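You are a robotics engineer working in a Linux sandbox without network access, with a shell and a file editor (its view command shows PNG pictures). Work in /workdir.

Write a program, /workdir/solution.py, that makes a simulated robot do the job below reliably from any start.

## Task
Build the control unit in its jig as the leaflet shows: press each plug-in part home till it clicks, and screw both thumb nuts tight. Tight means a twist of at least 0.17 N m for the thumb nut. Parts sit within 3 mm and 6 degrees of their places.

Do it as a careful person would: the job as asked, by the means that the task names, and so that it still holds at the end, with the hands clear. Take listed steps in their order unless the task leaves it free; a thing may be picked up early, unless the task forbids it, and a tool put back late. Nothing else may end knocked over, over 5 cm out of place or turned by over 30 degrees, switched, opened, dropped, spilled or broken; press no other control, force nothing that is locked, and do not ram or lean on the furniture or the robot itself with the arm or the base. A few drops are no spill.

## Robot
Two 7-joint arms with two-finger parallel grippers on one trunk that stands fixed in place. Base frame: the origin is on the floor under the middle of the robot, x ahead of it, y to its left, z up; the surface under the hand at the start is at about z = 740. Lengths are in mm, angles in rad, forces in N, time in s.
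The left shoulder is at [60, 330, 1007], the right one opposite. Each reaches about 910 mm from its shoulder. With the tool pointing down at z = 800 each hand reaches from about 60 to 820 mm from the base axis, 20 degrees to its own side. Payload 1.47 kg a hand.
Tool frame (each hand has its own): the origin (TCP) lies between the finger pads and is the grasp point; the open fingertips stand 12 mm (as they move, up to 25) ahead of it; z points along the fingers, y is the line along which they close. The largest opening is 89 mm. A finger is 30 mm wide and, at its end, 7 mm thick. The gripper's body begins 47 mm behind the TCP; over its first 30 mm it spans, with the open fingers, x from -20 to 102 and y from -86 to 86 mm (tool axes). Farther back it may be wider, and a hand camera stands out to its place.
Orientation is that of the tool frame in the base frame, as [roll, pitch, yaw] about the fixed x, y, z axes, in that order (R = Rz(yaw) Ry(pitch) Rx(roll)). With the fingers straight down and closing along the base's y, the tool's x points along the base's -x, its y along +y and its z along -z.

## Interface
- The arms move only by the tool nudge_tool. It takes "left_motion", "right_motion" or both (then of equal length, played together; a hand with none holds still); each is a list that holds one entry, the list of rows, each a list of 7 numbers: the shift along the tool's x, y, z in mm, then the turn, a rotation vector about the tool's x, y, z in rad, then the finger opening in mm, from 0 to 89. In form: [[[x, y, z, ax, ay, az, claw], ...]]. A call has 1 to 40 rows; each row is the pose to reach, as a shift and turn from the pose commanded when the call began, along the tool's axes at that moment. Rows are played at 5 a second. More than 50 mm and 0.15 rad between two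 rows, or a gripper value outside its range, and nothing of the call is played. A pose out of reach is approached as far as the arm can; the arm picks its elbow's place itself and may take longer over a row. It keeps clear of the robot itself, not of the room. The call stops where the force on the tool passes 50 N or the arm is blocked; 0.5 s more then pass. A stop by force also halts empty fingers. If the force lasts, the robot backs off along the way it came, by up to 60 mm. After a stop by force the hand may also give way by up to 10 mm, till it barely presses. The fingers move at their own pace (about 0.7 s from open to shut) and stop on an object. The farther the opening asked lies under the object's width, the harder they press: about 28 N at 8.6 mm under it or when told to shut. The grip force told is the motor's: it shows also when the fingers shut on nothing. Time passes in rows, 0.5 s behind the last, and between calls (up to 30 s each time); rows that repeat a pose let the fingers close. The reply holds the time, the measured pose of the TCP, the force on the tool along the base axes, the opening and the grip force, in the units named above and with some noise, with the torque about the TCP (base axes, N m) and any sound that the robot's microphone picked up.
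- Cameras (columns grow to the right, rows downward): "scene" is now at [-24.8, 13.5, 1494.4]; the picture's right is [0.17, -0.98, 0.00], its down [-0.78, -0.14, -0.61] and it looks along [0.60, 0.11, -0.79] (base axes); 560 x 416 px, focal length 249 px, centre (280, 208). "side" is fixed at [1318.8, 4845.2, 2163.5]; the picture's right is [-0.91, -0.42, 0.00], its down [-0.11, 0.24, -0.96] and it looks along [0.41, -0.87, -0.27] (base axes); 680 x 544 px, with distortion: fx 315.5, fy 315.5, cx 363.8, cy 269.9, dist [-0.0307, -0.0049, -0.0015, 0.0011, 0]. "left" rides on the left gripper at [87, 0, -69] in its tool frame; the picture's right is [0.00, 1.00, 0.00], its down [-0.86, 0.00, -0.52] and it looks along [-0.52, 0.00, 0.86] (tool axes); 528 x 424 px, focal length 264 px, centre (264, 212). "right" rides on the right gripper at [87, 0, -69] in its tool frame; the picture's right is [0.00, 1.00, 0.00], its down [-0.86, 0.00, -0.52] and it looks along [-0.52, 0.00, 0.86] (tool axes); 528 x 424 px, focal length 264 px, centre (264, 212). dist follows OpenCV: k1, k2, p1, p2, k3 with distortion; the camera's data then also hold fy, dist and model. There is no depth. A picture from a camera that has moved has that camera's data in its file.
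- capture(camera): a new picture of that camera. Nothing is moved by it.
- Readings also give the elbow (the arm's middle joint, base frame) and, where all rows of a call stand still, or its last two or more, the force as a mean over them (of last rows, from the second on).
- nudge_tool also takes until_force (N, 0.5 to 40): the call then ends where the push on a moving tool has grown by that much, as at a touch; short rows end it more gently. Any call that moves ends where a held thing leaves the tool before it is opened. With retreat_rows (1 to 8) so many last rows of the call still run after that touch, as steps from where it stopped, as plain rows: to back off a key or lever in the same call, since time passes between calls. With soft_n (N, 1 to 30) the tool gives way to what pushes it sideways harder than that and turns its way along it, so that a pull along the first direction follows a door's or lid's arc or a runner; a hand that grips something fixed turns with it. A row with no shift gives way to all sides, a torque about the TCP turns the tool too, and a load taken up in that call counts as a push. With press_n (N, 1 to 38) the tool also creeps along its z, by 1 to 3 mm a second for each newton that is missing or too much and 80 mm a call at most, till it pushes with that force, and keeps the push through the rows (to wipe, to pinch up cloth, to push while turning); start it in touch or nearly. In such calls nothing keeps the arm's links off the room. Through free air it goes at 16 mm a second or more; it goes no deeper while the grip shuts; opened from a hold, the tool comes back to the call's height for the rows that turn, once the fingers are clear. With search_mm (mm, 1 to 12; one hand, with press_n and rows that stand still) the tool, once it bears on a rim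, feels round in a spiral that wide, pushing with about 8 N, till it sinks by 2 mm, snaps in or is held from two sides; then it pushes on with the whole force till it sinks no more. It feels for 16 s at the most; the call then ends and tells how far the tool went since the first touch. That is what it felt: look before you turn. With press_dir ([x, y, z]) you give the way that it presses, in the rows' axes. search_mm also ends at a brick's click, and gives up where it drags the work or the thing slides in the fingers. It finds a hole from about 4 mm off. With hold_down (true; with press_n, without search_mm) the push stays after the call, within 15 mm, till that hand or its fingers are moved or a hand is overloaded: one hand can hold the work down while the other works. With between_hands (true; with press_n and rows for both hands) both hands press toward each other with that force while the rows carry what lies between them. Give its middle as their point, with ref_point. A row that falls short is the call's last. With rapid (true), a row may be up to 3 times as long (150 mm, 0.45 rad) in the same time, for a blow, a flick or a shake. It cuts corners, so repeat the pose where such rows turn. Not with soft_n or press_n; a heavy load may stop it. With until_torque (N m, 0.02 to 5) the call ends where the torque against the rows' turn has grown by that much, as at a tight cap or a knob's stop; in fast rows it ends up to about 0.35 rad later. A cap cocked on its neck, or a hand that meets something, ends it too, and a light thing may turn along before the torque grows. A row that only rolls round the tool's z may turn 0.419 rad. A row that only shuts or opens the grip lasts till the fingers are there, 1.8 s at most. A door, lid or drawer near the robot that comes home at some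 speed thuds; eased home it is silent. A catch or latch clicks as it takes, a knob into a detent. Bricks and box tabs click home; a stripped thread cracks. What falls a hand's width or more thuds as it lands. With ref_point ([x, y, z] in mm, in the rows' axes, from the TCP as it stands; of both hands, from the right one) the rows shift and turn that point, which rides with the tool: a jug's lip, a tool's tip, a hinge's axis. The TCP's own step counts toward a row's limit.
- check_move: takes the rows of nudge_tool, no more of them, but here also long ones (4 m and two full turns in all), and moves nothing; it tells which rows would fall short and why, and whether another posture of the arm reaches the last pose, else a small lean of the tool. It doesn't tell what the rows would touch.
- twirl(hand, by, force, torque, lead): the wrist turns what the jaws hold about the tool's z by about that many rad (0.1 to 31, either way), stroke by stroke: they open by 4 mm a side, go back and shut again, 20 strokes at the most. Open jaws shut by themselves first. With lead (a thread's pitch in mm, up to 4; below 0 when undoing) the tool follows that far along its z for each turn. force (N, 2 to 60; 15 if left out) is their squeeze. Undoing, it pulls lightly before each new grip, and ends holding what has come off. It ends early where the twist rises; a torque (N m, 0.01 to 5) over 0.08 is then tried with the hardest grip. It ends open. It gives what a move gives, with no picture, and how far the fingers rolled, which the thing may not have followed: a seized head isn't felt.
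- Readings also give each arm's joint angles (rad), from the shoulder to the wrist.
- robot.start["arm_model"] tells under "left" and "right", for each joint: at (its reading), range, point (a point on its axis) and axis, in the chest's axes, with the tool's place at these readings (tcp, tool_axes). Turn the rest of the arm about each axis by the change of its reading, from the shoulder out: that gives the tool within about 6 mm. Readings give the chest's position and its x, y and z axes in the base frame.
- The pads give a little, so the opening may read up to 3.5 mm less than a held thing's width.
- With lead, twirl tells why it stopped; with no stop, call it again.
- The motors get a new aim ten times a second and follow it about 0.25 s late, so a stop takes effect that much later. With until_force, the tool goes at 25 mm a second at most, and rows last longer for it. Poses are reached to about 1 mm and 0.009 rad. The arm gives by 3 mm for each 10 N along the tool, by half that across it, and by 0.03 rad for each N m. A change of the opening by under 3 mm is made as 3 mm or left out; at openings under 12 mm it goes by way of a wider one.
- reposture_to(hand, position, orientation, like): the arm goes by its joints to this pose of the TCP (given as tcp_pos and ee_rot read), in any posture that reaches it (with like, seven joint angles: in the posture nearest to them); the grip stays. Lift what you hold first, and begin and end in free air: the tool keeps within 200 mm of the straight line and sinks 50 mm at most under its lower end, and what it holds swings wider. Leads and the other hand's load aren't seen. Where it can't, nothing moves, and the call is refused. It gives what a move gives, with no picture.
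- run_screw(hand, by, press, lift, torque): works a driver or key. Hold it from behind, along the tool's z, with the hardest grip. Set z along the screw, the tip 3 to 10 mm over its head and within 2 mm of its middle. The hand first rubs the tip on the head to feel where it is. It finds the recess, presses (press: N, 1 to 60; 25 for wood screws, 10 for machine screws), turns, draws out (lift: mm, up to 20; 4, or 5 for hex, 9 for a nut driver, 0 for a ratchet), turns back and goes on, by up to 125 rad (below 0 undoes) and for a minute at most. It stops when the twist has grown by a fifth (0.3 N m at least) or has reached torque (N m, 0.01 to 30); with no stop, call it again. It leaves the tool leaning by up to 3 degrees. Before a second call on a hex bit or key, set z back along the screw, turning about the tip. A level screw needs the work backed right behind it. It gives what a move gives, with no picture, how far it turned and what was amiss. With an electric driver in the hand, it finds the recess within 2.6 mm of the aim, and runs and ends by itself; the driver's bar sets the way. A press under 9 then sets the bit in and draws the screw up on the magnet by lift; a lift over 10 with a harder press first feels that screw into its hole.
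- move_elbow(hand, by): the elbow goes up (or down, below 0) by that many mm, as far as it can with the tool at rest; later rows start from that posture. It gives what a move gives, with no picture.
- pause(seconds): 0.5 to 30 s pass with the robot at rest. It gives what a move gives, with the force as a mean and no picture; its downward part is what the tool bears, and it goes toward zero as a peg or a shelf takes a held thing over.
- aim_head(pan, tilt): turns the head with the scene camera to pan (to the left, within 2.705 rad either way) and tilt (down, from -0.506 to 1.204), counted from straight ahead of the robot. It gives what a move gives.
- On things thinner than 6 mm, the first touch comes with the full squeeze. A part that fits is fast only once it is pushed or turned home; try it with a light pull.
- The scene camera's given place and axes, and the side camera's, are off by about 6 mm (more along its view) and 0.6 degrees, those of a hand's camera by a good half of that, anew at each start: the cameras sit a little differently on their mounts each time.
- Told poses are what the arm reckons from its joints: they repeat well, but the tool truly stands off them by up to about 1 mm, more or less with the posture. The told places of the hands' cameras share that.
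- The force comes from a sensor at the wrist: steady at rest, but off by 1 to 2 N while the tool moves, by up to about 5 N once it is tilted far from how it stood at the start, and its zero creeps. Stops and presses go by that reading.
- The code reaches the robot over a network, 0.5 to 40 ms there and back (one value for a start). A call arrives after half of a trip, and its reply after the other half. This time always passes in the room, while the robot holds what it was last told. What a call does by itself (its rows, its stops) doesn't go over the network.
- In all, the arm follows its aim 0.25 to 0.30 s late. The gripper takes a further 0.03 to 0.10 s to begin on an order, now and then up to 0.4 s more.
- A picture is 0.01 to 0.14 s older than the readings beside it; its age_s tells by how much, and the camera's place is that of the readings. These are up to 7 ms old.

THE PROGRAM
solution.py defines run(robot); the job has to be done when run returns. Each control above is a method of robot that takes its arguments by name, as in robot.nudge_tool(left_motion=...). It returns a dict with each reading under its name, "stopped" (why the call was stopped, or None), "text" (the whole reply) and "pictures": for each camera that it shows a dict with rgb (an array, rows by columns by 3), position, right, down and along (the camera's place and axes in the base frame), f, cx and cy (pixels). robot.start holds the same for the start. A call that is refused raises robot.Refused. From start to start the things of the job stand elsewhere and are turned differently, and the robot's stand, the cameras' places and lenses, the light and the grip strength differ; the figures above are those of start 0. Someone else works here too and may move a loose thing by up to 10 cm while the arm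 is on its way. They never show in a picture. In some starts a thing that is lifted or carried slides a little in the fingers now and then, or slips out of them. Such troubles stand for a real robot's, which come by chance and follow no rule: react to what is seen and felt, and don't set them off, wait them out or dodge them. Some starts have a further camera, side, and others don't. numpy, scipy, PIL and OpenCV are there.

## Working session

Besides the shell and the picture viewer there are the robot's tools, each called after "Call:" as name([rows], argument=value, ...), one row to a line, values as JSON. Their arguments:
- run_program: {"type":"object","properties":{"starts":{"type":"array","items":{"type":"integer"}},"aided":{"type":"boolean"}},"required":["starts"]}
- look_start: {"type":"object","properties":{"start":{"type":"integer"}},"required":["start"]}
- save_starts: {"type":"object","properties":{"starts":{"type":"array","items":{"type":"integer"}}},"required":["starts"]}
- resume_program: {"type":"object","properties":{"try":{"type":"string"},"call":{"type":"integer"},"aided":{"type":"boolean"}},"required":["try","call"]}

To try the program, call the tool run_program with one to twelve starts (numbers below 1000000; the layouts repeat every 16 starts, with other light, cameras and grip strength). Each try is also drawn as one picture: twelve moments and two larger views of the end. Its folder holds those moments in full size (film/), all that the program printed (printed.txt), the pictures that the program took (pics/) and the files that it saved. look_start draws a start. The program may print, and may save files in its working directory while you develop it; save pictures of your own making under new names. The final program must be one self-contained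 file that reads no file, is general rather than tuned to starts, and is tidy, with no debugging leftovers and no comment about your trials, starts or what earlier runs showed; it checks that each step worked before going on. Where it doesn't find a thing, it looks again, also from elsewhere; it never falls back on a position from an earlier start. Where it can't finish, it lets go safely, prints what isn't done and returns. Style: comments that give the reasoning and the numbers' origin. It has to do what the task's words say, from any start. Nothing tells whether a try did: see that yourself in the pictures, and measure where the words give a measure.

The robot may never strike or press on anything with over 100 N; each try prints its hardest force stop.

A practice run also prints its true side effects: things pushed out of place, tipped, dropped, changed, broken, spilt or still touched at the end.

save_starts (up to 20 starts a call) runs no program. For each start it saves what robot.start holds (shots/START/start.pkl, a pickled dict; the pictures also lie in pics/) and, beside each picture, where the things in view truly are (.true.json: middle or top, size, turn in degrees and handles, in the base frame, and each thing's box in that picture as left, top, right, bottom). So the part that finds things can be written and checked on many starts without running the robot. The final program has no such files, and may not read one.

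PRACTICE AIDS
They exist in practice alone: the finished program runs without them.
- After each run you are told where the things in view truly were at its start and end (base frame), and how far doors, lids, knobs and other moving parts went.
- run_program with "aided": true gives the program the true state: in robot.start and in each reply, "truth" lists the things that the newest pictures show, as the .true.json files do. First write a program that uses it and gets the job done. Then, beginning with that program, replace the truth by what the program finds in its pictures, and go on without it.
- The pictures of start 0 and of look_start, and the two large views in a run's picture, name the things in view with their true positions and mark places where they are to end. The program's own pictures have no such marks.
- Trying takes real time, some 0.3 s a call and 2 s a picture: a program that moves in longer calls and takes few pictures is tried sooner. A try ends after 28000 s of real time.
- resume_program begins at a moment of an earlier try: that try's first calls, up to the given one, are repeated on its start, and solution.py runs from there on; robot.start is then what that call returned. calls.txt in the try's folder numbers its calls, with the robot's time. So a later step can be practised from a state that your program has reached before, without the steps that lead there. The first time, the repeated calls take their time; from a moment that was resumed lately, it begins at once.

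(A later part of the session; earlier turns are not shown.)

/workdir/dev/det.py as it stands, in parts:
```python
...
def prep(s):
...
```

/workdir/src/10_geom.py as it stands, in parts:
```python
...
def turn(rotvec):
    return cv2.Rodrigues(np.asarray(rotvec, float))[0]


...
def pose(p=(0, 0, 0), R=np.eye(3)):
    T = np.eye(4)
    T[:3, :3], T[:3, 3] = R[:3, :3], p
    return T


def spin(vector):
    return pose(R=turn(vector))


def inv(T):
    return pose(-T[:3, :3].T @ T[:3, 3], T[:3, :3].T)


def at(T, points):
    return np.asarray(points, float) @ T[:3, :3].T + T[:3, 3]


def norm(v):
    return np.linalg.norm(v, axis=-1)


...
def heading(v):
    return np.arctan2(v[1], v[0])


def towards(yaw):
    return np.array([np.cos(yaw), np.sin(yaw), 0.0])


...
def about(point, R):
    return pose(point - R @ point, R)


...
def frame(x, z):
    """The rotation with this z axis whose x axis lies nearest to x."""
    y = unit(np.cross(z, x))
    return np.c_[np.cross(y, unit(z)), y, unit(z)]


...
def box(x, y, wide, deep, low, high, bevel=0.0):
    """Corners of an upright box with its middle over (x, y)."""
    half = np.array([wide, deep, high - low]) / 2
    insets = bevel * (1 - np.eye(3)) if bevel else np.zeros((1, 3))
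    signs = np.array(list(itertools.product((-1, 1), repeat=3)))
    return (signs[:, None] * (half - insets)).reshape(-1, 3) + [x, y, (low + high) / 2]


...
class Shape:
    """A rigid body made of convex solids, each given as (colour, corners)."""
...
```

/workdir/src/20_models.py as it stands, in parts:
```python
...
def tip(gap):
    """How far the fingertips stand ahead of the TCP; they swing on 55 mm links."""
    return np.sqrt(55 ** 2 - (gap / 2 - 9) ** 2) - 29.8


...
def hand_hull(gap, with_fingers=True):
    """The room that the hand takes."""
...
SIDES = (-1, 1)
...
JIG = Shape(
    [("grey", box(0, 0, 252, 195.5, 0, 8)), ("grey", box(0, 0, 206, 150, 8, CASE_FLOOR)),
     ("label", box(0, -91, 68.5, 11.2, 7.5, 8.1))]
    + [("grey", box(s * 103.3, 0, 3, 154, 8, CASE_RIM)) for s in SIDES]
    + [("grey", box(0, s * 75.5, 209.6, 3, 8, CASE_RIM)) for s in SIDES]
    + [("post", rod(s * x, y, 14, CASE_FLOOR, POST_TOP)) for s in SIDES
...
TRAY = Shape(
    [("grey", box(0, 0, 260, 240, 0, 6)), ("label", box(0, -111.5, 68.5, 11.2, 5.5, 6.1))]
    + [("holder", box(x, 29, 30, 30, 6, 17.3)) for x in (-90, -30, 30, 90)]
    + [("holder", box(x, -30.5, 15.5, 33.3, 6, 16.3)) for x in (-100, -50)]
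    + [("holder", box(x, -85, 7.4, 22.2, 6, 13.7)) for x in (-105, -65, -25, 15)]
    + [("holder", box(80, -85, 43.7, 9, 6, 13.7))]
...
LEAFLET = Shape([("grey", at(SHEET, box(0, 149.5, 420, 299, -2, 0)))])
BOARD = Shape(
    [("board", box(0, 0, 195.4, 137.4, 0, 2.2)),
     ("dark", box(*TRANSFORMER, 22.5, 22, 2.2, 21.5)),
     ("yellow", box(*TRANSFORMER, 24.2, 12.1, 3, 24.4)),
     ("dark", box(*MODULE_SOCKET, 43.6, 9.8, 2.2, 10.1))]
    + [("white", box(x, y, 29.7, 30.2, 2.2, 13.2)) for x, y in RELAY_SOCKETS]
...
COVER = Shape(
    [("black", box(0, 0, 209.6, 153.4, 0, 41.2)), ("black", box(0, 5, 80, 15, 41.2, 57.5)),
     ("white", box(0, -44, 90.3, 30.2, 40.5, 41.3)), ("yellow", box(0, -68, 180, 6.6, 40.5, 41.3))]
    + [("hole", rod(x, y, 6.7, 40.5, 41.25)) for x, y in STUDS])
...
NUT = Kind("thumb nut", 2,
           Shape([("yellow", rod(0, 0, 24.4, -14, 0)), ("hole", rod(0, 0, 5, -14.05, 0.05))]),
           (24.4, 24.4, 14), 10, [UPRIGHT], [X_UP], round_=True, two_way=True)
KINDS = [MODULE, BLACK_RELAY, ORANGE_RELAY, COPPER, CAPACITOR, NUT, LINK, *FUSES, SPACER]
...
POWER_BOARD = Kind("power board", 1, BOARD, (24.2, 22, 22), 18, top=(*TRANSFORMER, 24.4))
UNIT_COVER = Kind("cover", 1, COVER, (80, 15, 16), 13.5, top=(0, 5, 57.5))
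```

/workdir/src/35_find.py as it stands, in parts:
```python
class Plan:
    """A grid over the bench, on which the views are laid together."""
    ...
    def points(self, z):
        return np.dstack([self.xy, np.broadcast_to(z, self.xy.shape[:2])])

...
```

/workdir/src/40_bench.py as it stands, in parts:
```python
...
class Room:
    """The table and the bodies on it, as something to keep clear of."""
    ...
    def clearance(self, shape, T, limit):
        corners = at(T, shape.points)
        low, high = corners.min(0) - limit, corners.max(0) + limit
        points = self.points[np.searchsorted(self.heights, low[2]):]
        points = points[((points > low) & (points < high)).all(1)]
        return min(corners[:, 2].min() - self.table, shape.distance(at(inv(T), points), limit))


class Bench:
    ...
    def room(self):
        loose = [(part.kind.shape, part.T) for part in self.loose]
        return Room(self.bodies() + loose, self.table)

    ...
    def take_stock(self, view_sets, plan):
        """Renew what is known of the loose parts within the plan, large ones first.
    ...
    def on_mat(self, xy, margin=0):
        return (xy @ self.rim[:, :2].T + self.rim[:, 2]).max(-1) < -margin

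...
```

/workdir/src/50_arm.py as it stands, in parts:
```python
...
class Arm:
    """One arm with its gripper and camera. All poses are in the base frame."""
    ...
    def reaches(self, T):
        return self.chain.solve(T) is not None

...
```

```bash
cd /workdir; cat src/40_bench.py src/50_arm.py
```

```text
# ---------------------------------------------------------------------------
# What is known of the bench.
# ---------------------------------------------------------------------------
LOOK_ALIKES = {"black": ("dark", "hole"), "yellow": ("gold", "stop")}
LEAST_RATING, SURE_RATING = 0.28, 0.6


class Room:
    """The table and the bodies on it, as something to keep clear of."""

    def __init__(self, bodies, table):
        self.table = table
        self.points = np.vstack([np.zeros((0, 3))] + [at(T, shape.skin) for shape, T in bodies])
        self.points = self.points[np.argsort(self.points[:, 2])]
        self.heights = self.points[:, 2].copy()

    def clearance(self, shape, T, limit):
        corners = at(T, shape.points)
        low, high = corners.min(0) - limit, corners.max(0) + limit
        points = self.points[np.searchsorted(self.heights, low[2]):]
        points = points[((points > low) & (points < high)).all(1)]
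        return min(corners[:, 2].min() - self.table, shape.distance(at(inv(T), points), limit))


class Bench:
    def __init__(self):
        self.table = 740.0
        self.large = {}                           # shape: pose
        self.fitted = []                          # (shape, pose) of the small parts in the unit
        self.loose = []                           # sightings of the others
        self.rim = None                           # the lines that bound the mat

    def bodies(self):
        return [*self.large.items(), *self.fitted]

    def room(self):
        loose = [(part.kind.shape, part.T) for part in self.loose]
        return Room(self.bodies() + loose, self.table)

    def floors(self, xy):
        """The heights of the table and the large things round about a place."""
        around = np.vstack([rod(*xy[:2], size, self.table, self.table) for size in (16, 30, 44)])
        eye, tops = around.mean(0) + 1000 * Z, np.zeros(len(around))
        for shape, T in self.bodies():
            depth = shape.cast(at(inv(T), eye), (around - eye) @ T[:3, :3])[0]
            tops = np.maximum(tops, 1000 * (1 - depth))
        return self.table + tops

    def explained(self, colours=None):
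        """The solids of these colours (None: of all) in the large and the fitted things,
        the leaflet with its drawings, and the loose parts that are beyond doubt."""
        sure = [(part.kind.shape, part.T) for part in self.loose if part.rating > SURE_RATING]
        return [at(T, corners) for shape, T in sure for corners in shape.corners] + [
            at(T, corners) for shape, T in self.bodies()
            for colour, corners in zip(shape.colours, shape.corners)
            if (not colours or colour in colours or shape is LEAFLET) and corners is not TRAY.corners[0]]

    def spots(self, kind, views, plan):
        """Places where the kind's colour gathers and nothing known explains it."""
        if kind is SPACER:
            return self.odd_spots(views, plan)
        found = plan.blend(views, self.table + 3 + kind.body.min() / 2,
                           lambda view: np.maximum(view.odds(kind.colour), 0),
                           self.explained({kind.colour, *LOOK_ALIKES.get(kind.colour, ())}))
        size = np.sqrt(np.sort(kind.body)[1:].prod())
        share = plan.blur(found, 0.6 * size) * self.on_mat(plan.xy)
        # A link shows only thin strips of copper, so little has to be enough.
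        return plan.peaks(share, 0.025, size)[:kind.count + 3]

    def odd_spots(self, views, plan):
        """Places with edges that nothing known explains: a spacer has the tray's
        colour. They are sought at the top of one that stands, then of one that lies."""
        hidden = self.explained() + list(at(self.large[TRAY], TRAY.edges[TRAY.owners == 0, :2]))
        spots = []
        for height, width, least in ((45, 4, 0.45), (10, 8, 0.15)):
            edges = plan.blend(views, self.table + height, lambda view: view.edges, hidden)
            spots += plan.peaks(plan.blur(edges, width) * self.on_mat(plan.xy, 12), least, 30)[:4]
        return spots

    def take_stock(self, view_sets, plan):
        """Renew what is known of the loose parts within the plan, large ones first.
        Each set of views is of one camera; a part is fitted in the set that sees it best."""
        def seen(kind, xy):
            point = np.array([*xy, self.table + 10])
            chosen = min((best_views(own, point, 3) for own in view_sets),
                         key=lambda best: sum(norm(view.T[:3, 3] - point) - 600 for view in best[:2]))
            parts = [sight(kind, xy, self.floors(xy), chosen)] if chosen else []
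            return [part for part in parts if part.rating > LEAST_RATING
                    and self.on_mat(part.middle[:2]) and best_views(chosen, part.middle, 1, 15)]

        views, found = [view for own in view_sets for view in own], []
        elsewhere = [part for part in self.loose if not plan.holds(part.middle)]
        self.loose = list(elsewhere)
        for kind in KINDS:
            if sum(shape is kind.shape for shape, _ in self.fitted) < kind.count:
                found += [part for xy in self.spots(kind, views, plan) for part in seen(kind, xy)]
                # Where two claim a place, the larger has the edge: it explains more.
                found.sort(key=lambda part: -part.rating - part.kind.shape.radius / 150)
                self.loose = []
                for part in found + elsewhere:
                    if not any(map(part.overlaps, self.loose)):
                        self.loose.append(part)

    def on_mat(self, xy, margin=0):
        return (xy @ self.rim[:, :2].T + self.rim[:, 2]).max(-1) < -margin

    def find_mat(self, views, plan):
        mat = cv2.erode(plan.colour(views, self.table, "mat"), np.ones((3, 3))) > 0.3
        _, labels, stats, _ = cv2.connectedComponentsWithStats(mat.astype(np.uint8))
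        large = stats[labels, cv2.CC_STAT_AREA] * plan.cell ** 2 > 100 ** 2
        self.rim = ConvexHull(plan.xy[mat & large]).equations


# ---------------------------------------------------------------------------
# Moving an arm.
# ---------------------------------------------------------------------------
class Trouble(Exception):
    """A step did not work out. It may be worth another try."""


class Chain:
    """An arm's joints, from the model that the robot gives of it."""

    def __init__(self, model, chest):
        self.zero = np.array(model["at"])
        self.points = at(chest, model["point"])
        self.axes = unit(np.array(model["axis"]) @ chest[:3, :3].T)
        x, _, z = np.array(model["tool_axes"])
        self.tool = chest @ pose(model["tcp"], frame(x, z))
        self.shoulder = self.points[0]
        # Leave room for small moves, and keep the elbow bent: it is straight at 0.4.
        self.low, self.high = np.transpose(model["range"]) + [[0.12], [-0.12]]
        self.low[3] = 0.76

    def forward(self, joints):
        T, axes, points = np.eye(4), [], []
        for axis, point, angle in zip(self.axes, self.points, joints - self.zero):
            axes.append(T[:3, :3] @ axis)
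            points.append(at(T, point))
            T = T @ about(point, turn(axis * angle))
        return T @ self.tool, np.array(axes), np.array(points)

    def refine(self, T, joints):
        """Damped Newton steps from these joints to the pose; None if it isn't reached.
        The upper arm rolls only where nothing else helps, so the elbow stays up."""
        ease = np.array([1, 1, 0.15, 1, 1, 1, 1.0])
        for _ in range(40):
            now, axes, points = self.forward(joints)
            error = np.r_[(T[:3, 3] - now[:3, 3]) / 300, rotvec(T @ inv(now))]
            if abs(error).max() < 3e-4:
                return joints
            slopes = np.c_[np.cross(axes, now[:3, 3] - points) / 300, axes].T
            free = ease
            for _ in range(2):
                eased = slopes * free
                step = free * (eased.T @ np.linalg.solve(eased @ eased.T + 1e-4 * np.eye(6), error))
                free = ease * np.where(step > 0, joints < self.high, joints > self.low)
            joints = np.clip(joints + step / max(1, 2 * abs(step).max()), self.low, self.high)
        return None

    def solve(self, T):
        """Joints for this pose with the arm in an upright plane, or None."""
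        if norm(at(T, [0, 0, -247]) - self.shoulder) > 720:      # wrist beyond the links' lengths
            return None
        joints = np.array([heading(T[:3, 3] - self.shoulder) * self.axes[0, 2], 0.2, 0, 1.8, 0, 1.2, 0])
        now, axes, _ = self.forward(joints)
        roll = rotvec(align(T[:3, 2], now[:3, 2]) @ T[:3, :3] @ now[:3, :3].T) @ axes[6]
        for last in [roll] + [roll - np.sign(roll) * 2 * np.pi] * int(abs(roll) > 2):
            found = self.refine(T, np.clip([*joints[:6], last], self.low, self.high))
            if found is not None and abs(found[2]) < 0.9:
                return found
        return None


class Arm:
    """One arm with its gripper and camera. All poses are in the base frame."""

    def __init__(self, robot, name, readings, bench):
        self.robot, self.name, self.readings, self.bench = robot, name, readings, bench
        chest = pose(readings["chest position"], np.transpose(readings["chest axes"]))
        self.chain = Chain(readings["arm_model"][name], chest)
        self.side = np.sign(self.chain.shoulder[1])
        self.other, self.parked = None, False
        self.mount, self.gain, self.lift = CAMERA, np.full(3, 1 / 160), 0.0
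        # The tool's pose as told with a picture is the steadier one; fix leads to it.
        self.fix = np.zeros(3)
        self.aim, self.claw = self.told, 89.0     # what was last commanded
        self.load, self.grip = None, None         # the kind held, and its pose in the tool frame

    def reading(self, what):
        return np.array(self.readings[f"{self.name}_{what}"], float)

    @property
    def told(self):
        R = Rotation.from_euler("xyz", self.reading("ee_rot")).as_matrix()
        return pose(self.reading("tcp_pos"), R)

    @property
    def tool(self):
        return pose(self.fix) @ self.told

    @property
    def goal(self):
        return pose(self.fix) @ self.aim

    @property
    def gap(self):
        return max(0.0, float(self.reading("finger_gap")))

    def reaches(self, T):
        return self.chain.solve(T) is not None

    def call(self, control, **arguments):
        try:
            reply = getattr(self.robot, control)(**arguments)
        except self.robot.Refused as refusal:
            raise Trouble(f"{control} was refused: {refusal}") from None
        self.readings.update(reply)
        return reply

    def bodies(self):
        return [(fingers(self.gap), self.tool), (knuckles(self.gap), self.tool)]

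    def look(self):
        picture = self.call("capture", camera=self.name)["pictures"][self.name]
        camera = pose(picture["position"], frame(picture["right"], picture["along"]))
        tool = pose(self.lift * Z) @ camera @ inv(CAMERA)
        self.fix = tool[:3, 3] - self.told[:3, 3]
        return View(picture, self.tool @ self.mount, self.bodies(), self.gain)

    def calibrate(self, views):
        """Find how the camera sits on its mount from where it sees its own fingers,
        and its colour cast from the mat. Returns the views, corrected."""
        self.gain = balance(views)
        own = [View(view.picture, self.mount, [(knuckles(self.gap), np.eye(4))], self.gain)
               for view in views]
        # The fingers say little about the camera's pitch; square_up finds that.
        fit = Fit(fingers(self.gap), np.eye(4), own, (9, 9, 9, 0.005, 1e-5, 0.005),
                  (14, 10, 6, 4, 2, 1.5))
        change = inv(self.mount) @ inv(fit.T) @ self.mount
        self.mount = self.mount @ change
        return [view.remounted(change, self.gain) for view in views]

    def square_up(self, shape, T, views):
        """Find how the camera is turned, and this arm's error in height, from a fixed
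        thing on the table seen with the wrist turned three ways. The camera is turned
        about the fingertips, which so stay where they were seen."""
        yaw, extra = heading(T[:3, 3] - self.chain.shoulder), []
        for swing in (-1.6, 0, 1.6):
            self.go(pose(T[:3, 3] + 125 * Z, down(yaw + swing)))
            extra.append(self.look())
        hinge, change, moved = at(inv(self.mount), 10 * Z), np.eye(4), np.zeros(9)
        for reach in (7, 5, 3, 2, 1.5):
            rows = []
            for view in (view.remounted(change, self.gain) for view in extra):
                slopes, *rest = edge_rows(shape, T, view, T[:3, 3], reach, 4, True)
                turning = slopes[:, 3:] + np.cross(T[:3, 3] - at(view.T, hinge), slopes[:, :3])
                rows.append((np.c_[slopes, -turning @ view.T[:3, :3]], *rest))
            step = robust_step(rows, reach, (5, 5, 5, 0.001, 0.001, 0.05, 0.01, 0.01, 2e-4), moved)[0]
            moved += step
            T = pose(step[:3]) @ about(T[:3, 3], turn(step[3:6])) @ T
            change = change @ about(hinge, turn(step[6:]))
        self.mount, self.lift = self.mount @ change, self.bench.table - T[2, 3]
        rise = pose(self.lift * Z)
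        return rise @ T, [view.remounted(change, self.gain).moved(rise) for view in views + extra]

    def play(self, poses, claw=None, **options):
        """Send the tool through these poses, one row each."""
        self.claw = self.claw if claw is None else float(np.clip(claw, 0, 89))
        steps = [inv(self.goal) @ T for T in poses]
        rows = [np.r_[step[:3, 3], rotvec(step), self.claw].tolist() for step in steps]
        reply = self.call("nudge_tool", **{f"{self.name}_motion": [rows]}, **options)
        self.aim, self.parked = self.aim @ steps[-1], False
        # After a stop or a press, rows count from about where the tool has got to.
        strayed = np.greater(apart(self.aim, self.told), (1.5, 0.015)).any()
        if reply["stopped"] or "press_n" in options or strayed:
            self.aim = self.told
        return reply

    def way(self, T, speed):
        """Rows for the straight way to T, at 5 rows a second."""
        distance, angle = apart(self.goal, T)
        count = int(max(5 * distance / speed, angle / 0.14)) + 1
        return [between(self.goal, T, (row + 1) / count) for row in range(count)]

    def line(self, T, speed=150, claw=None):
        """A straight move through free air."""
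        poses = self.way(T, speed)
        for first in range(0, len(poses), 40):
            self.check(self.play(poses[first:first + 40], claw))

    def feel(self, T, force=6, creep=4):
        """A straight move that ends at a touch. Its last creep mm go at 5 mm/s, so
        that the arm's lag adds only some 4 N. Returns how far it fell short."""
        distance = apart(self.goal, T)[0]
        left = np.arange(min(creep, int(distance)), -1, -1.0)
        count = min(int((distance - left[0]) / 5) + 1, 40 - len(left))
        left = np.r_[np.linspace(distance, left[0], count + 1)[1:-1], left]
        poses = [between(T, self.goal, share) for share in left / max(distance, 1e-6)]
        stopped = self.play(poses, until_force=force)["stopped"]
        return apart(self.tool, T)[0] if stopped else 0.0

    def back_off(self, distance, speed=60):
        self.line(self.goal @ pose([0, 0, -distance]), speed)

    def jaws(self, claw):
        self.play([self.goal], claw)

    def check(self, reply):
        if reply["stopped"]:
            raise Trouble(f"the {self.name} arm stopped: {reply['stopped']}")

    def clear(self, poses, margin):
        """Whether the hand and its load keep this far from everything at all poses."""
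        room = self.bench.room()
        bodies = [(hand_hull(round(self.gap)), np.eye(4))]
        bodies.append((self.load.shape, self.grip) if self.load else (hand_hull(89), np.eye(4)))
        return all(room.clearance(shape, T @ place, margin) >= margin
                   for T in poses for shape, place in bodies)

    def raised(self, T, height):
        """The pose above T, drawn in toward the shoulder as far as the reach asks."""
        inward = towards(heading(self.chain.shoulder - T[:3, 3]))
        rise = max(0.0, self.bench.table + height - T[2, 3])
        for pull in range(0, 200, 15):
            above = pose(rise * Z + pull * inward) @ T
            if self.reaches(above):
                return above
        return pose(rise * Z) @ T

    def swing(self, T, joints):
        told = pose(-self.fix) @ T
        reply = self.call("reposture_to", hand=self.name, position=told[:3, 3].tolist(),
                          orientation=Rotation.from_matrix(told[:3, :3]).as_euler("xyz").tolist(),
                          like=joints.tolist())
        self.aim, self.parked = self.told if reply["stopped"] else told, False
        self.check(reply)

    def go(self, T, claw=None, alone=True):
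        """To any pose in free air: straight if it is near, else up, over and down.
        Nothing on the bench overhangs, so the ways up and down are free."""
        joints, now = self.chain.solve(T), self.reading("joint angles")
        if joints is None:
            raise Trouble(f"{T[:3, 3].round()} is out of the {self.name} arm's reach")
        if alone:
            self.other.park()
        if abs(joints - now).max() > 0.9 or not self.clear(self.way(T, 75)[:-1], 6):
            for height in (170, 240, 330):        # over the studs ... over the leaflet
                ends = self.raised(self.goal, height), self.raised(T, height)
                first, last = self.chain.refine(ends[0], now), self.chain.refine(ends[1], joints)
                if last is None:
                    continue
                path = np.linspace(now if first is None else first, last, 16)[1:-1]
                if self.clear([self.chain.forward(step)[0] for step in path], 12):
                    break
            else:
                raise Trouble(f"the {self.name} arm has no free way to {T[:3, 3].round()}")
            if apart(self.goal, ends[0])[0] > 3:
                self.line(ends[0])
            self.swing(ends[1], last)
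        self.line(T, claw=claw)
        if np.greater(apart(self.tool, T), (1.5, 0.015)).any():
            self.line(T)

    def park(self):
        """Out to its own side, high and near the trunk."""
        if not self.parked:
            self.go(pose([300, self.side * 480, 1000], down(0)), alone=False)
            self.parked = True

    def viewpoint(self, xy, height):
        """A free pose with the camera over xy, looking nearly straight down."""
        yaw = heading(xy[:2] - self.chain.shoulder[:2])
        for pull, rise in sorted(itertools.product(range(0, 200, 25), (0, 25, 50)), key=sum):
            R = down(yaw, 0.35 + pull / 400)
            eye = [*xy[:2], self.bench.table + height + rise] - pull * towards(yaw)
            T = pose(eye - R @ CAMERA[:3, 3], R)
            if self.reaches(T) and self.clear([T], 15):
                return T
        raise Trouble(f"the {self.name} camera can't get over {np.round(xy[:2])}")

    def look_down(self, xy, height):
        self.go(self.viewpoint(np.asarray(xy, float), height), None if self.load else 80)
        return self.look()
```

```bash
cd /workdir; cat dev/build.sh dev/tail_survey.py dev/lib.py dev/det.py dev/mont.py; ls runs | head -40
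```

```text
#!/bin/bash
# usage: dev/build.sh [tail]
cd /workdir; cat src/*.py ${1:+dev/tail_$1.py} > solution.py; python -c "import solution"


import sys, pickle, time
def run(robot):
    sys.stdout=open('log.txt','w',buffering=1); np.set_printoptions(suppress=True,precision=2,linewidth=170); t0=time.time()
    bench=Bench(); rd=dict(robot.start); L,R=[Arm(robot,n,rd,bench) for n in ('left','right')]; L.other,R.other=R,L
    things={}; out={}
    def note():
        tr=rd['truth']['things'] if isinstance(rd['truth'],dict) else rd['truth']
        for x in tr: things[(x['name'],tuple(np.round(np.array(x['centre'])/6)))]=dict(x,t=rd['time_s'])
    def aimed(eye,target):
        d=unit(np.array(target,float)-eye); Rc=frame(np.cross(d,Z),d); return pose(eye,Rc)@inv(CAMERA)
    try:
        V={}
        for arm,ys in ((R,(-60,-280)),(L,(580,360,140))):
            V[arm.name]=[]
            for i,y in enumerate(ys):
                for x in (420,580,740)[::1-2*(i%2)]:
                    V[arm.name].append(arm.look_down((x,y),290)); note(); print(arm.name,x,y,rd['time_s'],arm.tool[:3,3]-arm.goal[:3,3],arm.fix,arm.reading('joint angles'))
            V[arm.name]=arm.calibrate(V[arm.name])
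        views=V['left']+V['right']; plan=Plan((250,-480),(950,850),4)
        F=find_large(JIG,views,plan,740,10,np.radians(np.arange(-120,-59,5))); J=F.T[:3,3]; print('jig',J,F.support)
        V['leaf']=[]
        for eye in ((640,150,1150),(J[0]+165,J[1]-50,1045)):
            eye=np.array(eye,float); Rt=down(heading(eye-L.chain.shoulder),0.8)
            L.go(pose(eye-Rt@CAMERA[:3,3],Rt)); V['leaf'].append(L.look()); print(L.reading('joint angles'))
        for k in V:
            for v in V[k]: v.maps={}
        out={k:[dict(picture=v.picture,T=v.T,tool=v.blockers[0][1],gain=v.gain,gap=80.0) for v in V[k]] for k in V}
    finally:
        pickle.dump(dict(views=out,things=list(things.values()),mount=(L.mount,R.mount),start=robot.start),open('data.pkl','wb'))
        print('real',time.time()-t0,L.gap,R.gap)
import glob,os,pickle,sys,time,json
for _f in sorted(glob.glob('/workdir/src/*.py')):
    exec(compile(open(_f).read(),_f,'exec'))
sys.path.insert(0,'/workdir/dev')
from mont import mont
np.set_printoptions(suppress=True,precision=2,linewidth=170)
def told_cam(p): return pose(p['position'],Rotation.from_matrix(np.array([p['right'],p['down'],p['along']]).T).as_matrix())
def told_tool(r,h): return pose(r[h+'_tcp_pos'],Rotation.from_euler('xyz',r[h+'_ee_rot']).as_matrix())
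def overlay(view,bodies,centre=None,r=40,out=260,creases=False,gamma=.8,text=None):
    if centre is None: c=view.size/2; rx,ry=view.size/2; s=out/(2*rx)
    else: c=view.pixels(np.asarray(centre,float)); rx=ry=r; s=out/(2*r)
    M=np.array([[s,0,-(c[0]-rx)*s],[0,s,-(c[1]-ry)*s]])
    im=cv2.warpAffine((255*(view.raw[...,::-1]/255.)**gamma).astype(np.uint8),M,(int(2*rx*s),int(2*ry*s)),flags=cv2.INTER_CUBIC)
    for sh,T in bodies:
        P,_,_=outline(sh,T,view,4/s,creases)
        for u in view.pixels(P):
            x,y=np.round(M@[*u,1]).astype(int)
            if 0<=x<im.shape[1]-1 and 0<=y<im.shape[0]: im[y,x:x+1]=(255,0,255) if im[y,x].mean()>110 else (0,255,0)
    if text: cv2.putText(im,text,(2,11),0,0.38,(0,255,255),1)
    return im
def refine_shape(make,p0,groups,creases=False,its=6,reach=(3,2,2,1.5,1.5,1.5),sig=1.0,verbose=True):
    """make(p)->Shape or func(view); groups: list of [T,views,slack]; joint Gauss-Newton on sizes and poses."""
    names=list(p0); p=np.array([p0[k] for k in names],float); pi=p.copy()
    for it in range(its):
        cache={}
        def shapes(v):
            key=getattr(v,'key',None)
            if key not in cache:
                mk=lambda q:(make(dict(zip(names,q))) if key is None else make(dict(zip(names,q)),key))
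                base=mk(p); S=Shape(base); dv=[(np.vstack([c for _,c in mk(p+.01*np.eye(len(p))[i])])-S.points)/.01 for i in range(len(p))]
                cache[key]=S,np.array(dv)
            return cache[key]
        H=np.eye(len(p))/sig**2; g=-(p-pi)/sig**2; sup=[]
        for G in groups:
            T,views,slack=G[:3]
            F=Fit(shapes(views[0])[0],T,views,slack,(reach[it],reach[it]),2.0,creases); G[0]=T=F.T; sup.append(F.support)
            A=[];B=[];O=[];W=[]
            for v in views:
                S,dv=shapes(v); P,N,own=outline(S,T,v,2.0,creases)
                if len(P)<3: continue
                J,o,w=edge_rows(S,T,v,at(T,S.middle),reach[it],2.0,creases)
                L=at(inv(T),P); a,b=S.edges[:,0],S.edges[:,1]; ab=b-a
                t=np.clip(((L@ab.T)-(a*ab).sum(1))/(ab**2).sum(1),0,1)
                d2=(L**2).sum(1)[:,None]-2*L@a.T+(a**2).sum(1)-2*t*((L@ab.T)-(a*ab).sum(1))+t*t*(ab**2).sum(1)
                d2+=((own[:,None]>=0)&(own[:,None]!=S.owners))*9
                e=d2.argmin(1); t=t[np.arange(len(e)),e][:,None]
                so=np.repeat(np.arange(len(S.corners)),[len(c) for c in S.corners])
                ue,back=np.unique(e,return_inverse=True)
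                idx=lambda q:(norm(q[ue][:,None]-S.points)+(so!=S.owners[ue][:,None])).argmin(1)[back]
                D=dv[:,idx(a)]*(1-t)+dv[:,idx(b)]*t
                A.append(np.einsum('knj,nj->nk',D,J[:,:3]@T[:3,:3]));B.append(J);O.append(o);W.append(w/(1+(o/(.4*reach[it]))**2)**2)
            if not A: continue
            A,B,O,W=map(np.concatenate,(A,B,O,W))
            Hb=np.linalg.inv(B.T@(B*W[:,None])+np.diag(1/np.square(slack))); AB=A.T@(B*W[:,None])
            H+=A.T@(A*W[:,None])-AB@Hb@AB.T; g+=A.T@(W*O)-AB@Hb@(B.T@(W*O))
        p+=np.linalg.solve(H,g)*1.3
    sd=np.sqrt(np.diag(np.linalg.inv(H)))
    if verbose: print(' '.join(f'{k}={v:.2f}'+('?' if s>.25 else '') for k,v,s in zip(names,p,sd)),'| support',np.round(sup,2))
    return dict(zip(names,p))
def load_old(run,ba=False):
    """Views of an early data set, with finger-calibrated cameras."""
    D=pickle.load(open(f'/workdir/runs/{run}/data.pkl','rb')); V=[]; gaps={}
    pics=[e for e in D['pics'] if e['cam']!='scene']
    for h in ('left','right'):
        for e,g in zip([e for e in pics if e['cam']==h and e['tag']=='finger'],(88.9,60.1,29.9,12.1)): e['g']=g
    for e in pics: e.setdefault('g',e['read'].get(e['cam']+'_finger_gap',60.1))
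    for k,h in enumerate(('left','right')):
        E=[e for e in pics if e['cam']==h]; M=CAMERA
        if ba: d=pickle.load(open(f'/workdir/runs/{run}/ba.pkl','rb'))[0]; M=CAMERA@pose(d[k,:3],turn(d[k,3:6]))
        C=E[:6] if 'small' not in E[0]['tag'] else E[-6:]
        F=Fit([fingers(e['g']) for e in C],np.eye(4),[View(e['pic'],M,[(knuckles(e['g']),np.eye(4))]) for e in C],[9,9,9]+([1e-5]*3 if ba else [.005,1e-5,.005]),(14,10,6,4,2,1.5))
        M=inv(F.T)@M
        for e in E:
            tool=told_cam(e['pic'])@inv(CAMERA); v=View(e['pic'],tool@M,[(fingers(e['g']),tool),(knuckles(e['g']),tool)]); v.tag=e['tag']; v.hand=h; v.tool=tool; v.e=e; V.append(v)
    return D,V
def ortho_dev(v,F,z,ext,s=3):
    xs=np.arange(ext[0],ext[1],1/s); ys=np.arange(ext[3],ext[2],-1/s); G=np.stack(np.meshgrid(xs,ys),-1)
    u=v.pixels(at(F,np.dstack([G,np.full(G.shape[:2],z)]))).astype(np.float32)
    im=cv2.remap(np.ascontiguousarray(v.raw[...,::-1]),u,None,cv2.INTER_CUBIC); im=(255*(im/255.)**.75).astype(np.uint8)
    for x in range(int(np.ceil(ext[0]/20))*20,int(ext[1]),20):
        cv2.putText(im,str(x),(int((x-ext[0])*s)-10,10),0,.33,(0,255,255),1)
        for y in range(int(np.ceil(ext[2]/20))*20,int(ext[3]),20):
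            cv2.drawMarker(im,(int((x-ext[0])*s),int((ext[3]-y)*s)),(255,0,255),0,5)
            cv2.putText(im,str(y),(0,int((ext[3]-y)*s)+4),0,.33,(0,255,255),1)
    return im
def load_survey(s):
    D=pickle.load(open(glob.glob(f'/workdir/runs/00[789]_start{s}/data.pkl')[0],'rb')); D['bench']=Bench()
    A=D['arms']={h:Arm(None,h,dict(D['start'],left_finger_gap=80.,right_finger_gap=80.),D['bench']) for h in ('left','right')}
    mk=lambda e,a:View(e['picture'],e['tool']@a.mount,[(fingers(e['gap']),e['tool']),(knuckles(e['gap']),e['tool'])],e['gain'])
    V={h:A[h].calibrate([mk(e,A[h]) for e in D['views'][h]]) for h in A}
    V['leaf']=[mk(e,A['left']) for e in D['views']['leaf']]
    return D,V
import sys; sys.path.insert(0,'/workdir/dev')
from lib import *
def prep(s):
    D,V=load_survey(s); b=D['bench']; f=f'/tmp/large{s}.pkl'; plan=Plan((250,-480),(950,850),4)
    if not os.path.exists(f):
        Ts=[find_large(sh,V['right' if sh is TRAY else 'left'],plan,740,h,np.radians(yaws)).T for sh,h,yaws in ((JIG,10,[-90]),(TRAY,6,[-90]),(BOARD,8,np.arange(0,360,6)),(COVER,41,np.arange(0,360,6)))]
        Ts.append(find_leaflet([V['right'][2],V['left'][3],V['left'][8],V['leaf'][0]],Plan((680,-200),(960,500),6),740).T); pickle.dump(Ts,open(f,'wb'))
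    Ts=pickle.load(open(f,'rb'))
    for h,T in (('left',Ts[0]),('right',Ts[1])): V[h]=[v.moved(pose([0,0,740-T[2,3]])) for v in V[h]]
    for T in Ts: T[2,3]=740
    b.large=dict(zip((JIG,TRAY,BOARD,COVER,LEAFLET),Ts)); b.find_mat(V['left']+V['right'],plan)
    return D,V,b
def truth_near(D,p,r=9):
    T=[t for t in D['things'] if norm(np.array(t['centre'][:2])-p[:2])<r and max(t['size'])<60]
    return T[0] if T else None
def one(s):
    D,V,b=prep(s); plan=Plan((280,-440),(900,480),2); b.take_stock([V['left'],V['right']],plan); out=[]
    for k in KINDS:
        for i,S in enumerate(sorted([p for p in b.loose if p.kind is k],key=lambda p:-p.rating)):
            t=truth_near(D,S.middle); v=best_views(V['left']+V['right'],S.middle,1,5)[0]
            out.append(dict(s=s,k=k.name,rank=i-k.count,mid=S.middle,r=S.rating,t=t,ok=bool(t and k.name in t['name']),tilt=np.degrees(np.arccos(S.T[2,2])),im=overlay(v,[(k.shape,S.T)],S.middle,28,112,text=f"{s} {k.name[:8]} {S.rating:.2f}")))
    miss=[(s,t['name'],t['centre']) for t in D['things'] if max(t['size'])<60 and not any(o['ok'] and norm(o['mid'][:2]-t['centre'][:2])<9 for o in out)]
    return out,miss,[(s,k.name) for k in KINDS if sum(p.kind is k for p in b.loose)<k.count]
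if __name__=='__main__':
    from multiprocessing import Pool
    t0=time.time(); R=Pool(2).map(one,range(32,48)); out=sum((r[0] for r in R),[]); pickle.dump(out,open('/tmp/det.pkl','wb'))
    print('time',time.time()-t0,len(out),'missed',sum((r[1] for r in R),[])[:20],'short',sum((r[2] for r in R),[]))
    for k in KINDS:
        G=[o for o in out if o['k']==k.name and o['rank']<0]; B=[o for o in out if o['k']==k.name and o['rank']>=0]; r=lambda L:np.sort([o['r'] for o in L])
        print(k.name,len(G),'good',r(G)[[0,1,len(G)//2]],'extra',len(B),r(B)[-3:],'tilt off',sum(abs(o['tilt']-o['t']['tilt'])>15 for o in G if o['ok']))
    ims=[o['im'] for o in sorted(out,key=lambda o:-o['r']) if o['rank']>=0][:28]+[o['im'] for o in sorted(out,key=lambda o:o['r']) if o['rank']<0][:14]
    mont(ims,'/workdir/v/a.png',14,1)
import sys,cv2,numpy as np
def mont(files,out,cols=2,scale=1.5,rot=False):
    ims=[]
    for f in files:
        im=cv2.imread(f) if isinstance(f,str) else f
        if rot: im=im[::-1,::-1]
        im=cv2.resize(im,None,fx=scale,fy=scale,interpolation=cv2.INTER_CUBIC if scale>1 else cv2.INTER_AREA)
        if isinstance(f,str): cv2.putText(im,f.split('/')[-1][:-4],(3,14),0,0.5,(0,255,255),1)
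        ims.append(im)
    H=max(i.shape[0] for i in ims);W=max(i.shape[1] for i in ims)
    ims=[cv2.copyMakeBorder(i,0,H-i.shape[0],0,W-i.shape[1],0) for i in ims]
    while len(ims)%cols: ims.append(np.zeros_like(ims[0]))
    cv2.imwrite(out,np.vstack([np.hstack(ims[i:i+cols]) for i in range(0,len(ims),cols)]))
if __name__=='__main__':
    mont(sys.argv[5:],sys.argv[1],int(sys.argv[2]),float(sys.argv[3]),sys.argv[4]=='1')
002_start0
003_start0
004_start16
004_start17
004_start18
005_start0
006_start0
007_start32
008_start33
008_start34
008_start35
008_start36
008_start37
008_start38
008_start39
008_start40
008_start41
008_start42
008_start43
008_start44
009_start45
009_start46
009_start47
```

View /workdir/start0/pics/000_scene.png

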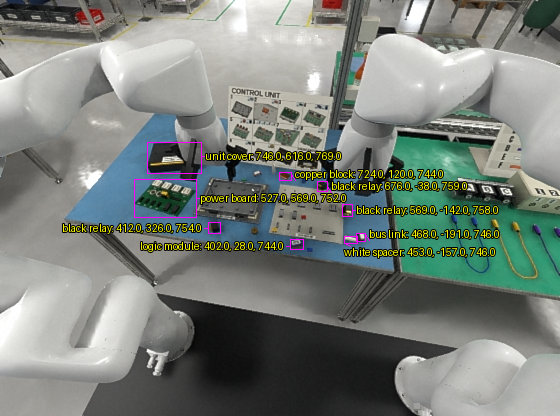

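View /workdir/v/a.png

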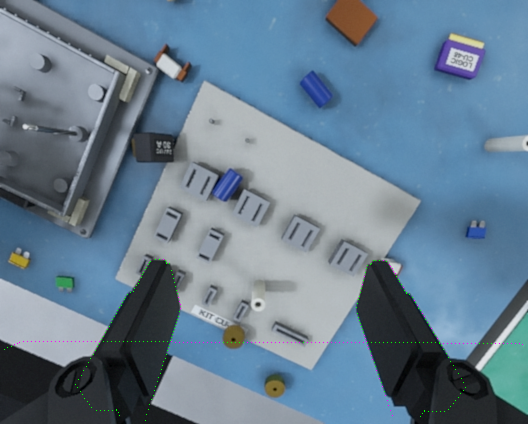

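```bash
cd /workdir
cat > src/60_grasp.py <<'E'


# ---------------------------------------------------------------------------
# Choosing a grasp. A part is fitted from a TOP grasp. One that lies is taken by a
# SIDE grasp, which leaves its top free for the other hand. Where neither can be
# had, ANY grasp serves to move it to a better place.
# ---------------------------------------------------------------------------
TOP, SIDE, ANY = "top", "side", "any"
AXES = (X, Y, Z, -X, -Y, -Z)
SQUARE = [frame(x, z) for x in AXES for z in AXES if x @ z == 0]
PITCHES = np.radians([0, 15, -15, 30, -30, 45, -45])
FINGER_EDGE = 15.7                                # half a finger's width


@functools.lru_cache(256)
def sweep(width, opening):
    """The room that the fingers pass through as they shut, with 1 mm to spare sideways."""
    end, inner, solids = max(tip(width), tip(opening)), width / 2 + 1, []
    for wide, thick, short in ((33.4, 8, 0), (17, 15, 7.5)):
        outer = opening / 2 + thick
        solids += [(None, box(0, side * (inner + outer) / 2, wide, outer - inner, -20, end - short))
                   for side in SIDES]
    return Shape(solids)


def hand_fits(room, tool, width, opening):
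    """Whether the hand has room to open and shut there."""
    return (room.clearance(sweep(width, opening), tool, 0.4) >= 0.4
            and room.clearance(hand_hull(round(opening), False), tool, 3) >= 3)


class Grasp:
    """The tool's pose on a part at pose T, the part's width there and the opening to come with."""

    def __init__(self, kind, T, tool, width, play):
        self.kind, self.T, self.tool, self.grip = kind, T, tool, inv(tool) @ T
        self.width, self.opening = width, min(width + 2 * play, 89)


def twins(kind, T):
    """The poses in which a part looks as it does at T and offers other grasps."""
    found = [T] + [T @ about(kind.shape.middle, turn(np.pi * X))] * kind.two_way
    if not kind.round:
        return found
    if abs(T[2, 2]) < 0.7:
        return [pose(twin[:3, 3], frame(Z, twin[:3, 2])) for twin in found]
    return [twin @ spin(step * np.pi / 12 * Z) for twin in found for step in range(6)]


def holds(kind, square, use):
    """Where the fingers may lie on a part, given the tool's axes in the part's frame.
    Returns a point of the part and the width, then the choices for the tool's pitch,
    for that point's place across the fingers, and for how far the tips pass it."""
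    half = abs(square.T @ kind.body) / 2
    middle, width = kind.top - Z * kind.body[2] / 2, 2 * half[1]
    lengthwise = abs(square[2, 1]) > 0.5
    # What is round, or touched at its blades, has to be taken beyond its middle.
    least = 2.5 if kind.round else 1.7 if lengthwise else max(3.7 - half[2], -5)
    depths = np.arange(min(half[2] - 0.45, 7), least - 0.01, -1.25)
    if use == TOP and square[2, 2] < -0.5:
        shifts = (0,) if kind is NUT else (0, 5, -5)
        return kind.top, width, PITCHES[:1 + 6 * kind.large], shifts, kind.bite * np.array([1, 0.85, 0.7, 0.55])
    if use == SIDE and square[2, 0] < -0.5:
        return middle, width, (0,), (half[0] - FINGER_EDGE - kind.bite - 1,), depths
    if use == ANY and lengthwise:
        return kind.shape.middle, kind.height, PITCHES, (0, 5, -5, 10, -10, 13.5, -13.5), depths
    if use == ANY:
        return middle, width, PITCHES, (0, 5, -5, 10, -10, 14, -14, 17, -17), depths
    return middle, width, (), (), ()


def plan_grasp(arm, kind, T, use, room, accept=lambda grasp: True):
    """The best grasp that the arm reaches and has room for, or None. Steep, deep and
    centred grasps with much play beside the part come first."""
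    outward, choices, settings = towards(heading(T[:3, 3] - arm.chain.shoulder)), [], []
    for twin, square in itertools.product(twins(kind, T), SQUARE):
        point, width, pitches, shifts, depths = holds(kind, square, use)
        for pitch in pitches if twin[2, :3] @ square[:, 2] < -0.65 else ():
            R = twin[:3, :3] @ square @ turn(pitch * Y)
            cost = 2 * abs(pitch) + 8 * (1 + R[2, 2]) - 0.2 * R[:, 0] @ outward
            choices += [(cost + abs(shift) / 10 + (depths[0] - depth) / 4 + 12 / play,
                         len(settings), shift, depth, play)
                        for shift in shifts for depth in depths for play in (7, 4.5, 2.5)]
            settings.append((twin, pose(at(twin, point), R), width))
    close, ruled_out = room.around(at(T, kind.top), 100), set()
    for _, setting, shift, depth, play in sorted(choices):
        twin, anchor, width = settings[setting]
        tool = anchor @ pose([-shift, 0, depth - tip(width)])
        if setting in ruled_out or close.clearance(sweep(width, width + 2 * play), tool, 0.4) < 0.4:
            continue
        grasp = Grasp(kind, twin, tool, width, play)
        if (hand_fits(room, tool, width, grasp.opening) and arm.reaches(tool)
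                and arm.reaches(tool @ pose(-40 * Z)) and accept(grasp)):
            return grasp
        ruled_out.add(setting)
    return None
E
python - <<'E'
import re
p='/workdir/src/40_bench.py'; s=open(p).read()
s=s.replace('''    def __init__(self, bodies, table):
        self.table = table
        self.points = np.vstack([np.zeros((0, 3))] + [at(T, shape.skin) for shape, T in bodies])
        self.points = self.points[np.argsort(self.points[:, 2])]
        self.heights = self.points[:, 2].copy()
''','''    def __init__(self, points, table):
        self.points, self.table = points[np.argsort(points[:, 2])], table
        self.heights = self.points[:, 2].copy()

    def around(self, point, radius):
        return Room(self.points[norm(self.points - point) < radius], self.table)
''')
s=s.replace('''    def room(self):
        loose = [(part.kind.shape, part.T) for part in self.loose]
        return Room(self.bodies() + loose, self.table)
''','''    def room(self):
        bodies = self.bodies() + [(part.kind.shape, part.T) for part in self.loose]
        return Room(np.vstack([np.zeros((0, 3))] + [at(T, shape.skin) for shape, T in bodies]), self.table)
''')
s=s.replace("and self.on_mat(part.middle[:2]) and","and self.on_mat(part.middle[:2], -10) and")
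open(p,'w').write(s)
E
cat > dev/stock.py <<'E'
import sys; sys.path.insert(0,'/workdir/dev')
from det import *
def f(s):
    D,V,b=prep(s); b.take_stock([V['left'],V['right']],Plan((280,-440),(900,480),2))
    out=[]
    for k in KINDS: out+=[(k.name,p.T,p.rating) for p in sorted([p for p in b.loose if p.kind is k],key=lambda p:-p.rating)[:k.count]]
    st={k:v for k,v in D['start'].items() if k not in('pictures','truth')}
    return dict(parts=out,large=list(b.large.values()),rim=b.rim,start=st,things=D['things'])
if __name__=='__main__':
    from multiprocessing import Pool
    pickle.dump(dict(zip(range(32,48),Pool(2).map(f,range(32,48)))),open('/workdir/dev/stock.pkl','wb'))
E
OMP_NUM_THREADS=1 python dev/stock.py
cat > dev/plan.py <<'E'
import sys; sys.path.insert(0,'/workdir/dev')
from lib import *
from types import SimpleNamespace as NS
ST=pickle.load(open('/workdir/dev/stock.pkl','rb')); KN={k.name:k for k in KINDS}
def world(s):
    d=ST[s]; b=Bench(); b.large=dict(zip((JIG,TRAY,BOARD,COVER,LEAFLET),d['large'])); b.rim=d['rim']
    b.loose=[NS(kind=KN[n],T=T,rating=r,middle=at(T,KN[n].shape.middle)) for n,T,r in d['parts']]
    rd=dict(d['start']); L,R=[Arm(None,h,rd,b) for h in('left','right')]; L.other,R.other=R,L
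    return b,L,R
if __name__=='__main__':
  for s in ST:
    b,L,R=world(s); room=b.room(); t0=time.time(); n=[0,0]; o=[]
    for p in b.loose:
        if plan_grasp(L,p.kind,p.T,TOP,room): n[0]+=1
        elif plan_grasp(R,p.kind,p.T,SIDE,room): n[1]+=1
        else:
            G=[plan_grasp(a,p.kind,p.T,ANY,room) for a in (L,R)]
            o.append(f"{p.kind.name}{p.middle.round().astype(int)}t{np.degrees(np.arccos(p.T[2,2])):.0f}:"+'/'.join('-' if g is None else f"{np.degrees(np.arccos(-g.tool[2,2])):.0f},{(g.opening-g.width)/2:.0f}" for g in G))
    for k in (POWER_BOARD,UNIT_COVER):
        g=plan_grasp(L,k,b.large[k.shape],TOP,room)
        if g is None or g.tool[2,2]>-.99: o.append(k.name+(' -' if g is None else f" {np.degrees(np.arccos(-g.tool[2,2])):.0f} w{g.width}"))
    print(s,len(b.loose),n,f'{time.time()-t0:.1f}s',*o,sep=' | ')
E
OMP_NUM_THREADS=1 python dev/plan.py
```

```text
32 | 18 | [4, 5] | 2.0s | logic module[403  27 745]t90:0,7/0,7 | black relay[677 -39 759]t99:11,7/10,7 | black relay[412 326 754]t90:0,7/15,7 | capacitor[589 129 755]t90:0,7/0,7 | capacitor[711  35 749]t90:15,7/15,7 | bus link[ 469 -192  746]t90:0,7/0,7 | bus link[711 236 746]t90:0,7/- | green fuse[668 286 747]t77:-/- | spacer[ 454 -158  747]t90:0,7/0,7 | cover 15 w80.0
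33 | 18 | [3, 6] | 6.3s | copper block[738 -52 747]t9:23,7/23,7 | capacitor[535 -32 756]t89:1,4/1,4 | thumb nut[767 129 747]t0:15,7/45,7 | bus link[475 324 746]t90:0,7/30,7 | bus link[770 327 746]t90:0,7/- | yellow fuse[820 -30 742]t90:-/45,7 | red fuse[475 151 743]t90:0,7/0,7 | green fuse[469 112 743]t90:0,7/0,7 | blue fuse[448 -87 743]t90:0,7/0,7 | cover 30 w15.0
34 | 18 | [6, 7] | 1.0s | logic module[593  36 750]t90:11,7/11,7 | black relay[ 793 -128  754]t90:-/15,7 | black relay[661 245 754]t90:0,7/45,7 | capacitor[654 113 749]t90:0,7/15,7 | yellow fuse[391  53 743]t90:0,4/0,4 | cover 15 w80.0
35 | 17 | [3, 6] | 1.6s | black relay[697 322 754]t90:0,7/- | black relay[632 334 757]t70:20,7/- | orange relay[569  98 756]t87:14,7/3,7 | capacitor[713  36 749]t90:15,7/15,7 | bus link[371 170 746]t90:0,7/0,7 | red fuse[570  48 748]t90:0,7/0,7 | blue fuse[370 343 742]t90:0,7/30,7 | spacer[ 599 -231  761]t0:15,7/0,7
36 | 18 | [3, 8] | 5.0s | orange relay[ 747 -145  754]t90:45,7/0,7 | copper block[ 639 -269  750]t0:45,7/0,7 | capacitor[732 -69 749]t90:30,7/15,7 | capacitor[ 682 -101  751]t79:19,7/11,7 | thumb nut[725   7 747]t10:7,7/10,7 | bus link[535 -82 754]t88:5,7/5,7 | spacer[ 496 -350  761]t0:30,7/0,7
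37 | 18 | [3, 6] | 5.0s | black relay[732 205 754]t90:0,7/- | orange relay[ 576 -188  759]t90:36,7/21,7 | capacitor[668  93 752]t78:12,7/18,7 | thumb nut[656 -81 754]t1:14,7/1,7 | bus link[829 -65 746]t90:-/45,7 | yellow fuse[ 812 -132  743]t90:-/30,7 | green fuse[803  -5 742]t90:45,7/- | blue fuse[556  93 744]t87:-/- | spacer[766  94 761]t0:15,7/30,7 | cover 15 w15.0
38 | 18 | [2, 6] | 5.0s | logic module[ 381 -135  752]t91:1,7/1,7 | black relay[689 176 754]t90:0,7/30,7 | copper block[ 604 -146  750]t0:15,7/0,7 | capacitor[467 -22 755]t90:30,7/30,7 | thumb nut[683  18 747]t16:3,7/2,7 | thumb nut[ 684 -187  747]t0:30,7/0,7 | yellow fuse[488 -88 749]t90:0,7/0,7 | red fuse[621 266 744]t87:12,7/- | green fuse[344  31 742]t90:0,7/0,7 | blue fuse[396 -95 750]t90:29,4/29,4 | cover 15 w80.0
39 | 18 | [3, 9] | 6.0s | black relay[702  52 754]t90:0,7/15,7 | copper block[ 666 -249  750]t0:45,7/0,7 | capacitor[583   6 749]t90:15,7/15,7 | thumb nut[ 783 -344  747]t0:-/15,7 | yellow fuse[487 -43 750]t90:30,7/30,7 | spacer[ 650 -196  767]t0:30,7/0,7
40 | 16 | [3, 6] | 9.9s | black relay[ 751 -128  754]t90:30,7/15,7 | capacitor[433  99 749]t90:15,7/15,7 | thumb nut[537 -49 755]t1:29,7/29,7 | bus link[674 271 746]t90:0,7/- | red fuse[694 223 743]t90:0,7/- | green fuse[652 140 743]t90:0,7/30,7 | spacer[ 680 -105  761]t0:15,7/0,7
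41 | 18 | [4, 7] | 2.1s | logic module[757 -37 745]t90:30,7/15,7 | copper block[758 152 744]t0:15,7/- | capacitor[723  43 749]t90:15,7/15,7 | capacitor[ 773 -205  749]t90:-/15,7 | bus link[688 -66 749]t86:22,7/8,7 | red fuse[674  -9 749]t95:13,7/13,7 | blue fuse[502 -23 749]t90:-/- | cover 15 w15.0
42 | 18 | [1, 7] | 9.0s | logic module[492 -15 749]t74:8,7/8,7 | orange relay[ 741 -121  757]t84:39,7/11,7 | copper block[ 687 -245  750]t0:-/0,7 | capacitor[750  53 749]t90:15,7/30,7 | thumb nut[769 174 747]t0:15,7/- | bus link[785 117 751]t0:15,7/- | red fuse[ 752 -229  743]t90:-/0,7 | green fuse[528 -71 748]t90:-/- | spacer[ 534 -357  761]t0:45,7/0,7 | spacer[ 859 -160  753]t67:-/- | cover 15 w80.0
43 | 17 | [4, 6] | 4.6s | logic module[ 757 -183  745]t90:-/0,7 | black relay[633 273 754]t90:0,7/45,7 | orange relay[686  90 754]t90:0,7/15,7 | copper block[736 -70 744]t0:30,7/15,7 | capacitor[539 -37 755]t90:30,7/30,7 | bus link[615  62 751]t180:0,4/0,4 | spacer[ 704 -264  761]t0:-/0,7
44 | 18 | [3, 7] | 3.3s | logic module[722  61 745]t90:15,7/30,7 | capacitor[445 -87 755]t90:0,7/0,7 | capacitor[405 288 749]t90:0,7/0,7 | red fuse[443 -38 749]t99:24,7/24,7 | green fuse[770 -21 742]t90:-/- | blue fuse[503  80 748]t90:-/- | spacer[773  33 761]t0:15,7/30,7 | spacer[ 619 -215  761]t0:15,7/0,7 | cover 15 w15.0
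45 | 17 | [3, 7] | 3.7s | logic module[474 -85 751]t90:0,7/0,7 | orange relay[ 743 -179  754]t90:-/0,7 | copper block[ 583 -155  750]t0:15,7/0,7 | capacitor[ 477 -166  755]t90:0,7/0,7 | thumb nut[ 514 -303  747]t0:30,7/0,7 | red fuse[698 114 742]t90:0,7/45,7 | blue fuse[653 154 743]t90:0,7/-
46 | 18 | [5, 6] | 1.3s | logic module[432 -37 752]t90:1,7/1,7 | black relay[654 333 754]t90:0,7/- | capacitor[559  50 755]t90:0,7/0,7 | yellow fuse[629 -90 746]t67:23,7/12,7 | red fuse[654 261 743]t90:0,7/- | green fuse[642 215 742]t90:0,7/- | blue fuse[362 145 742]t90:0,7/0,7 | cover 15 w15.0
47 | 17 | [4, 3] | 3.7s | black relay[795 -24 754]t90:30,7/30,7 | black relay[416 306 754]t90:0,7/15,7 | orange relay[687  28 754]t90:0,7/15,7 | capacitor[419  89 749]t90:45,7/45,7 | bus link[779 196 746]t90:15,7/- | bus link[725 366 746]t90:0,7/- | yellow fuse[652 -38 750]t92:2,7/2,7 | red fuse[714 172 743]t90:0,7/45,7 | green fuse[503 125 749]t90:0,7/0,7 | blue fuse[780  34 742]t90:30,7/45,7 | cover 15 w80.0
```

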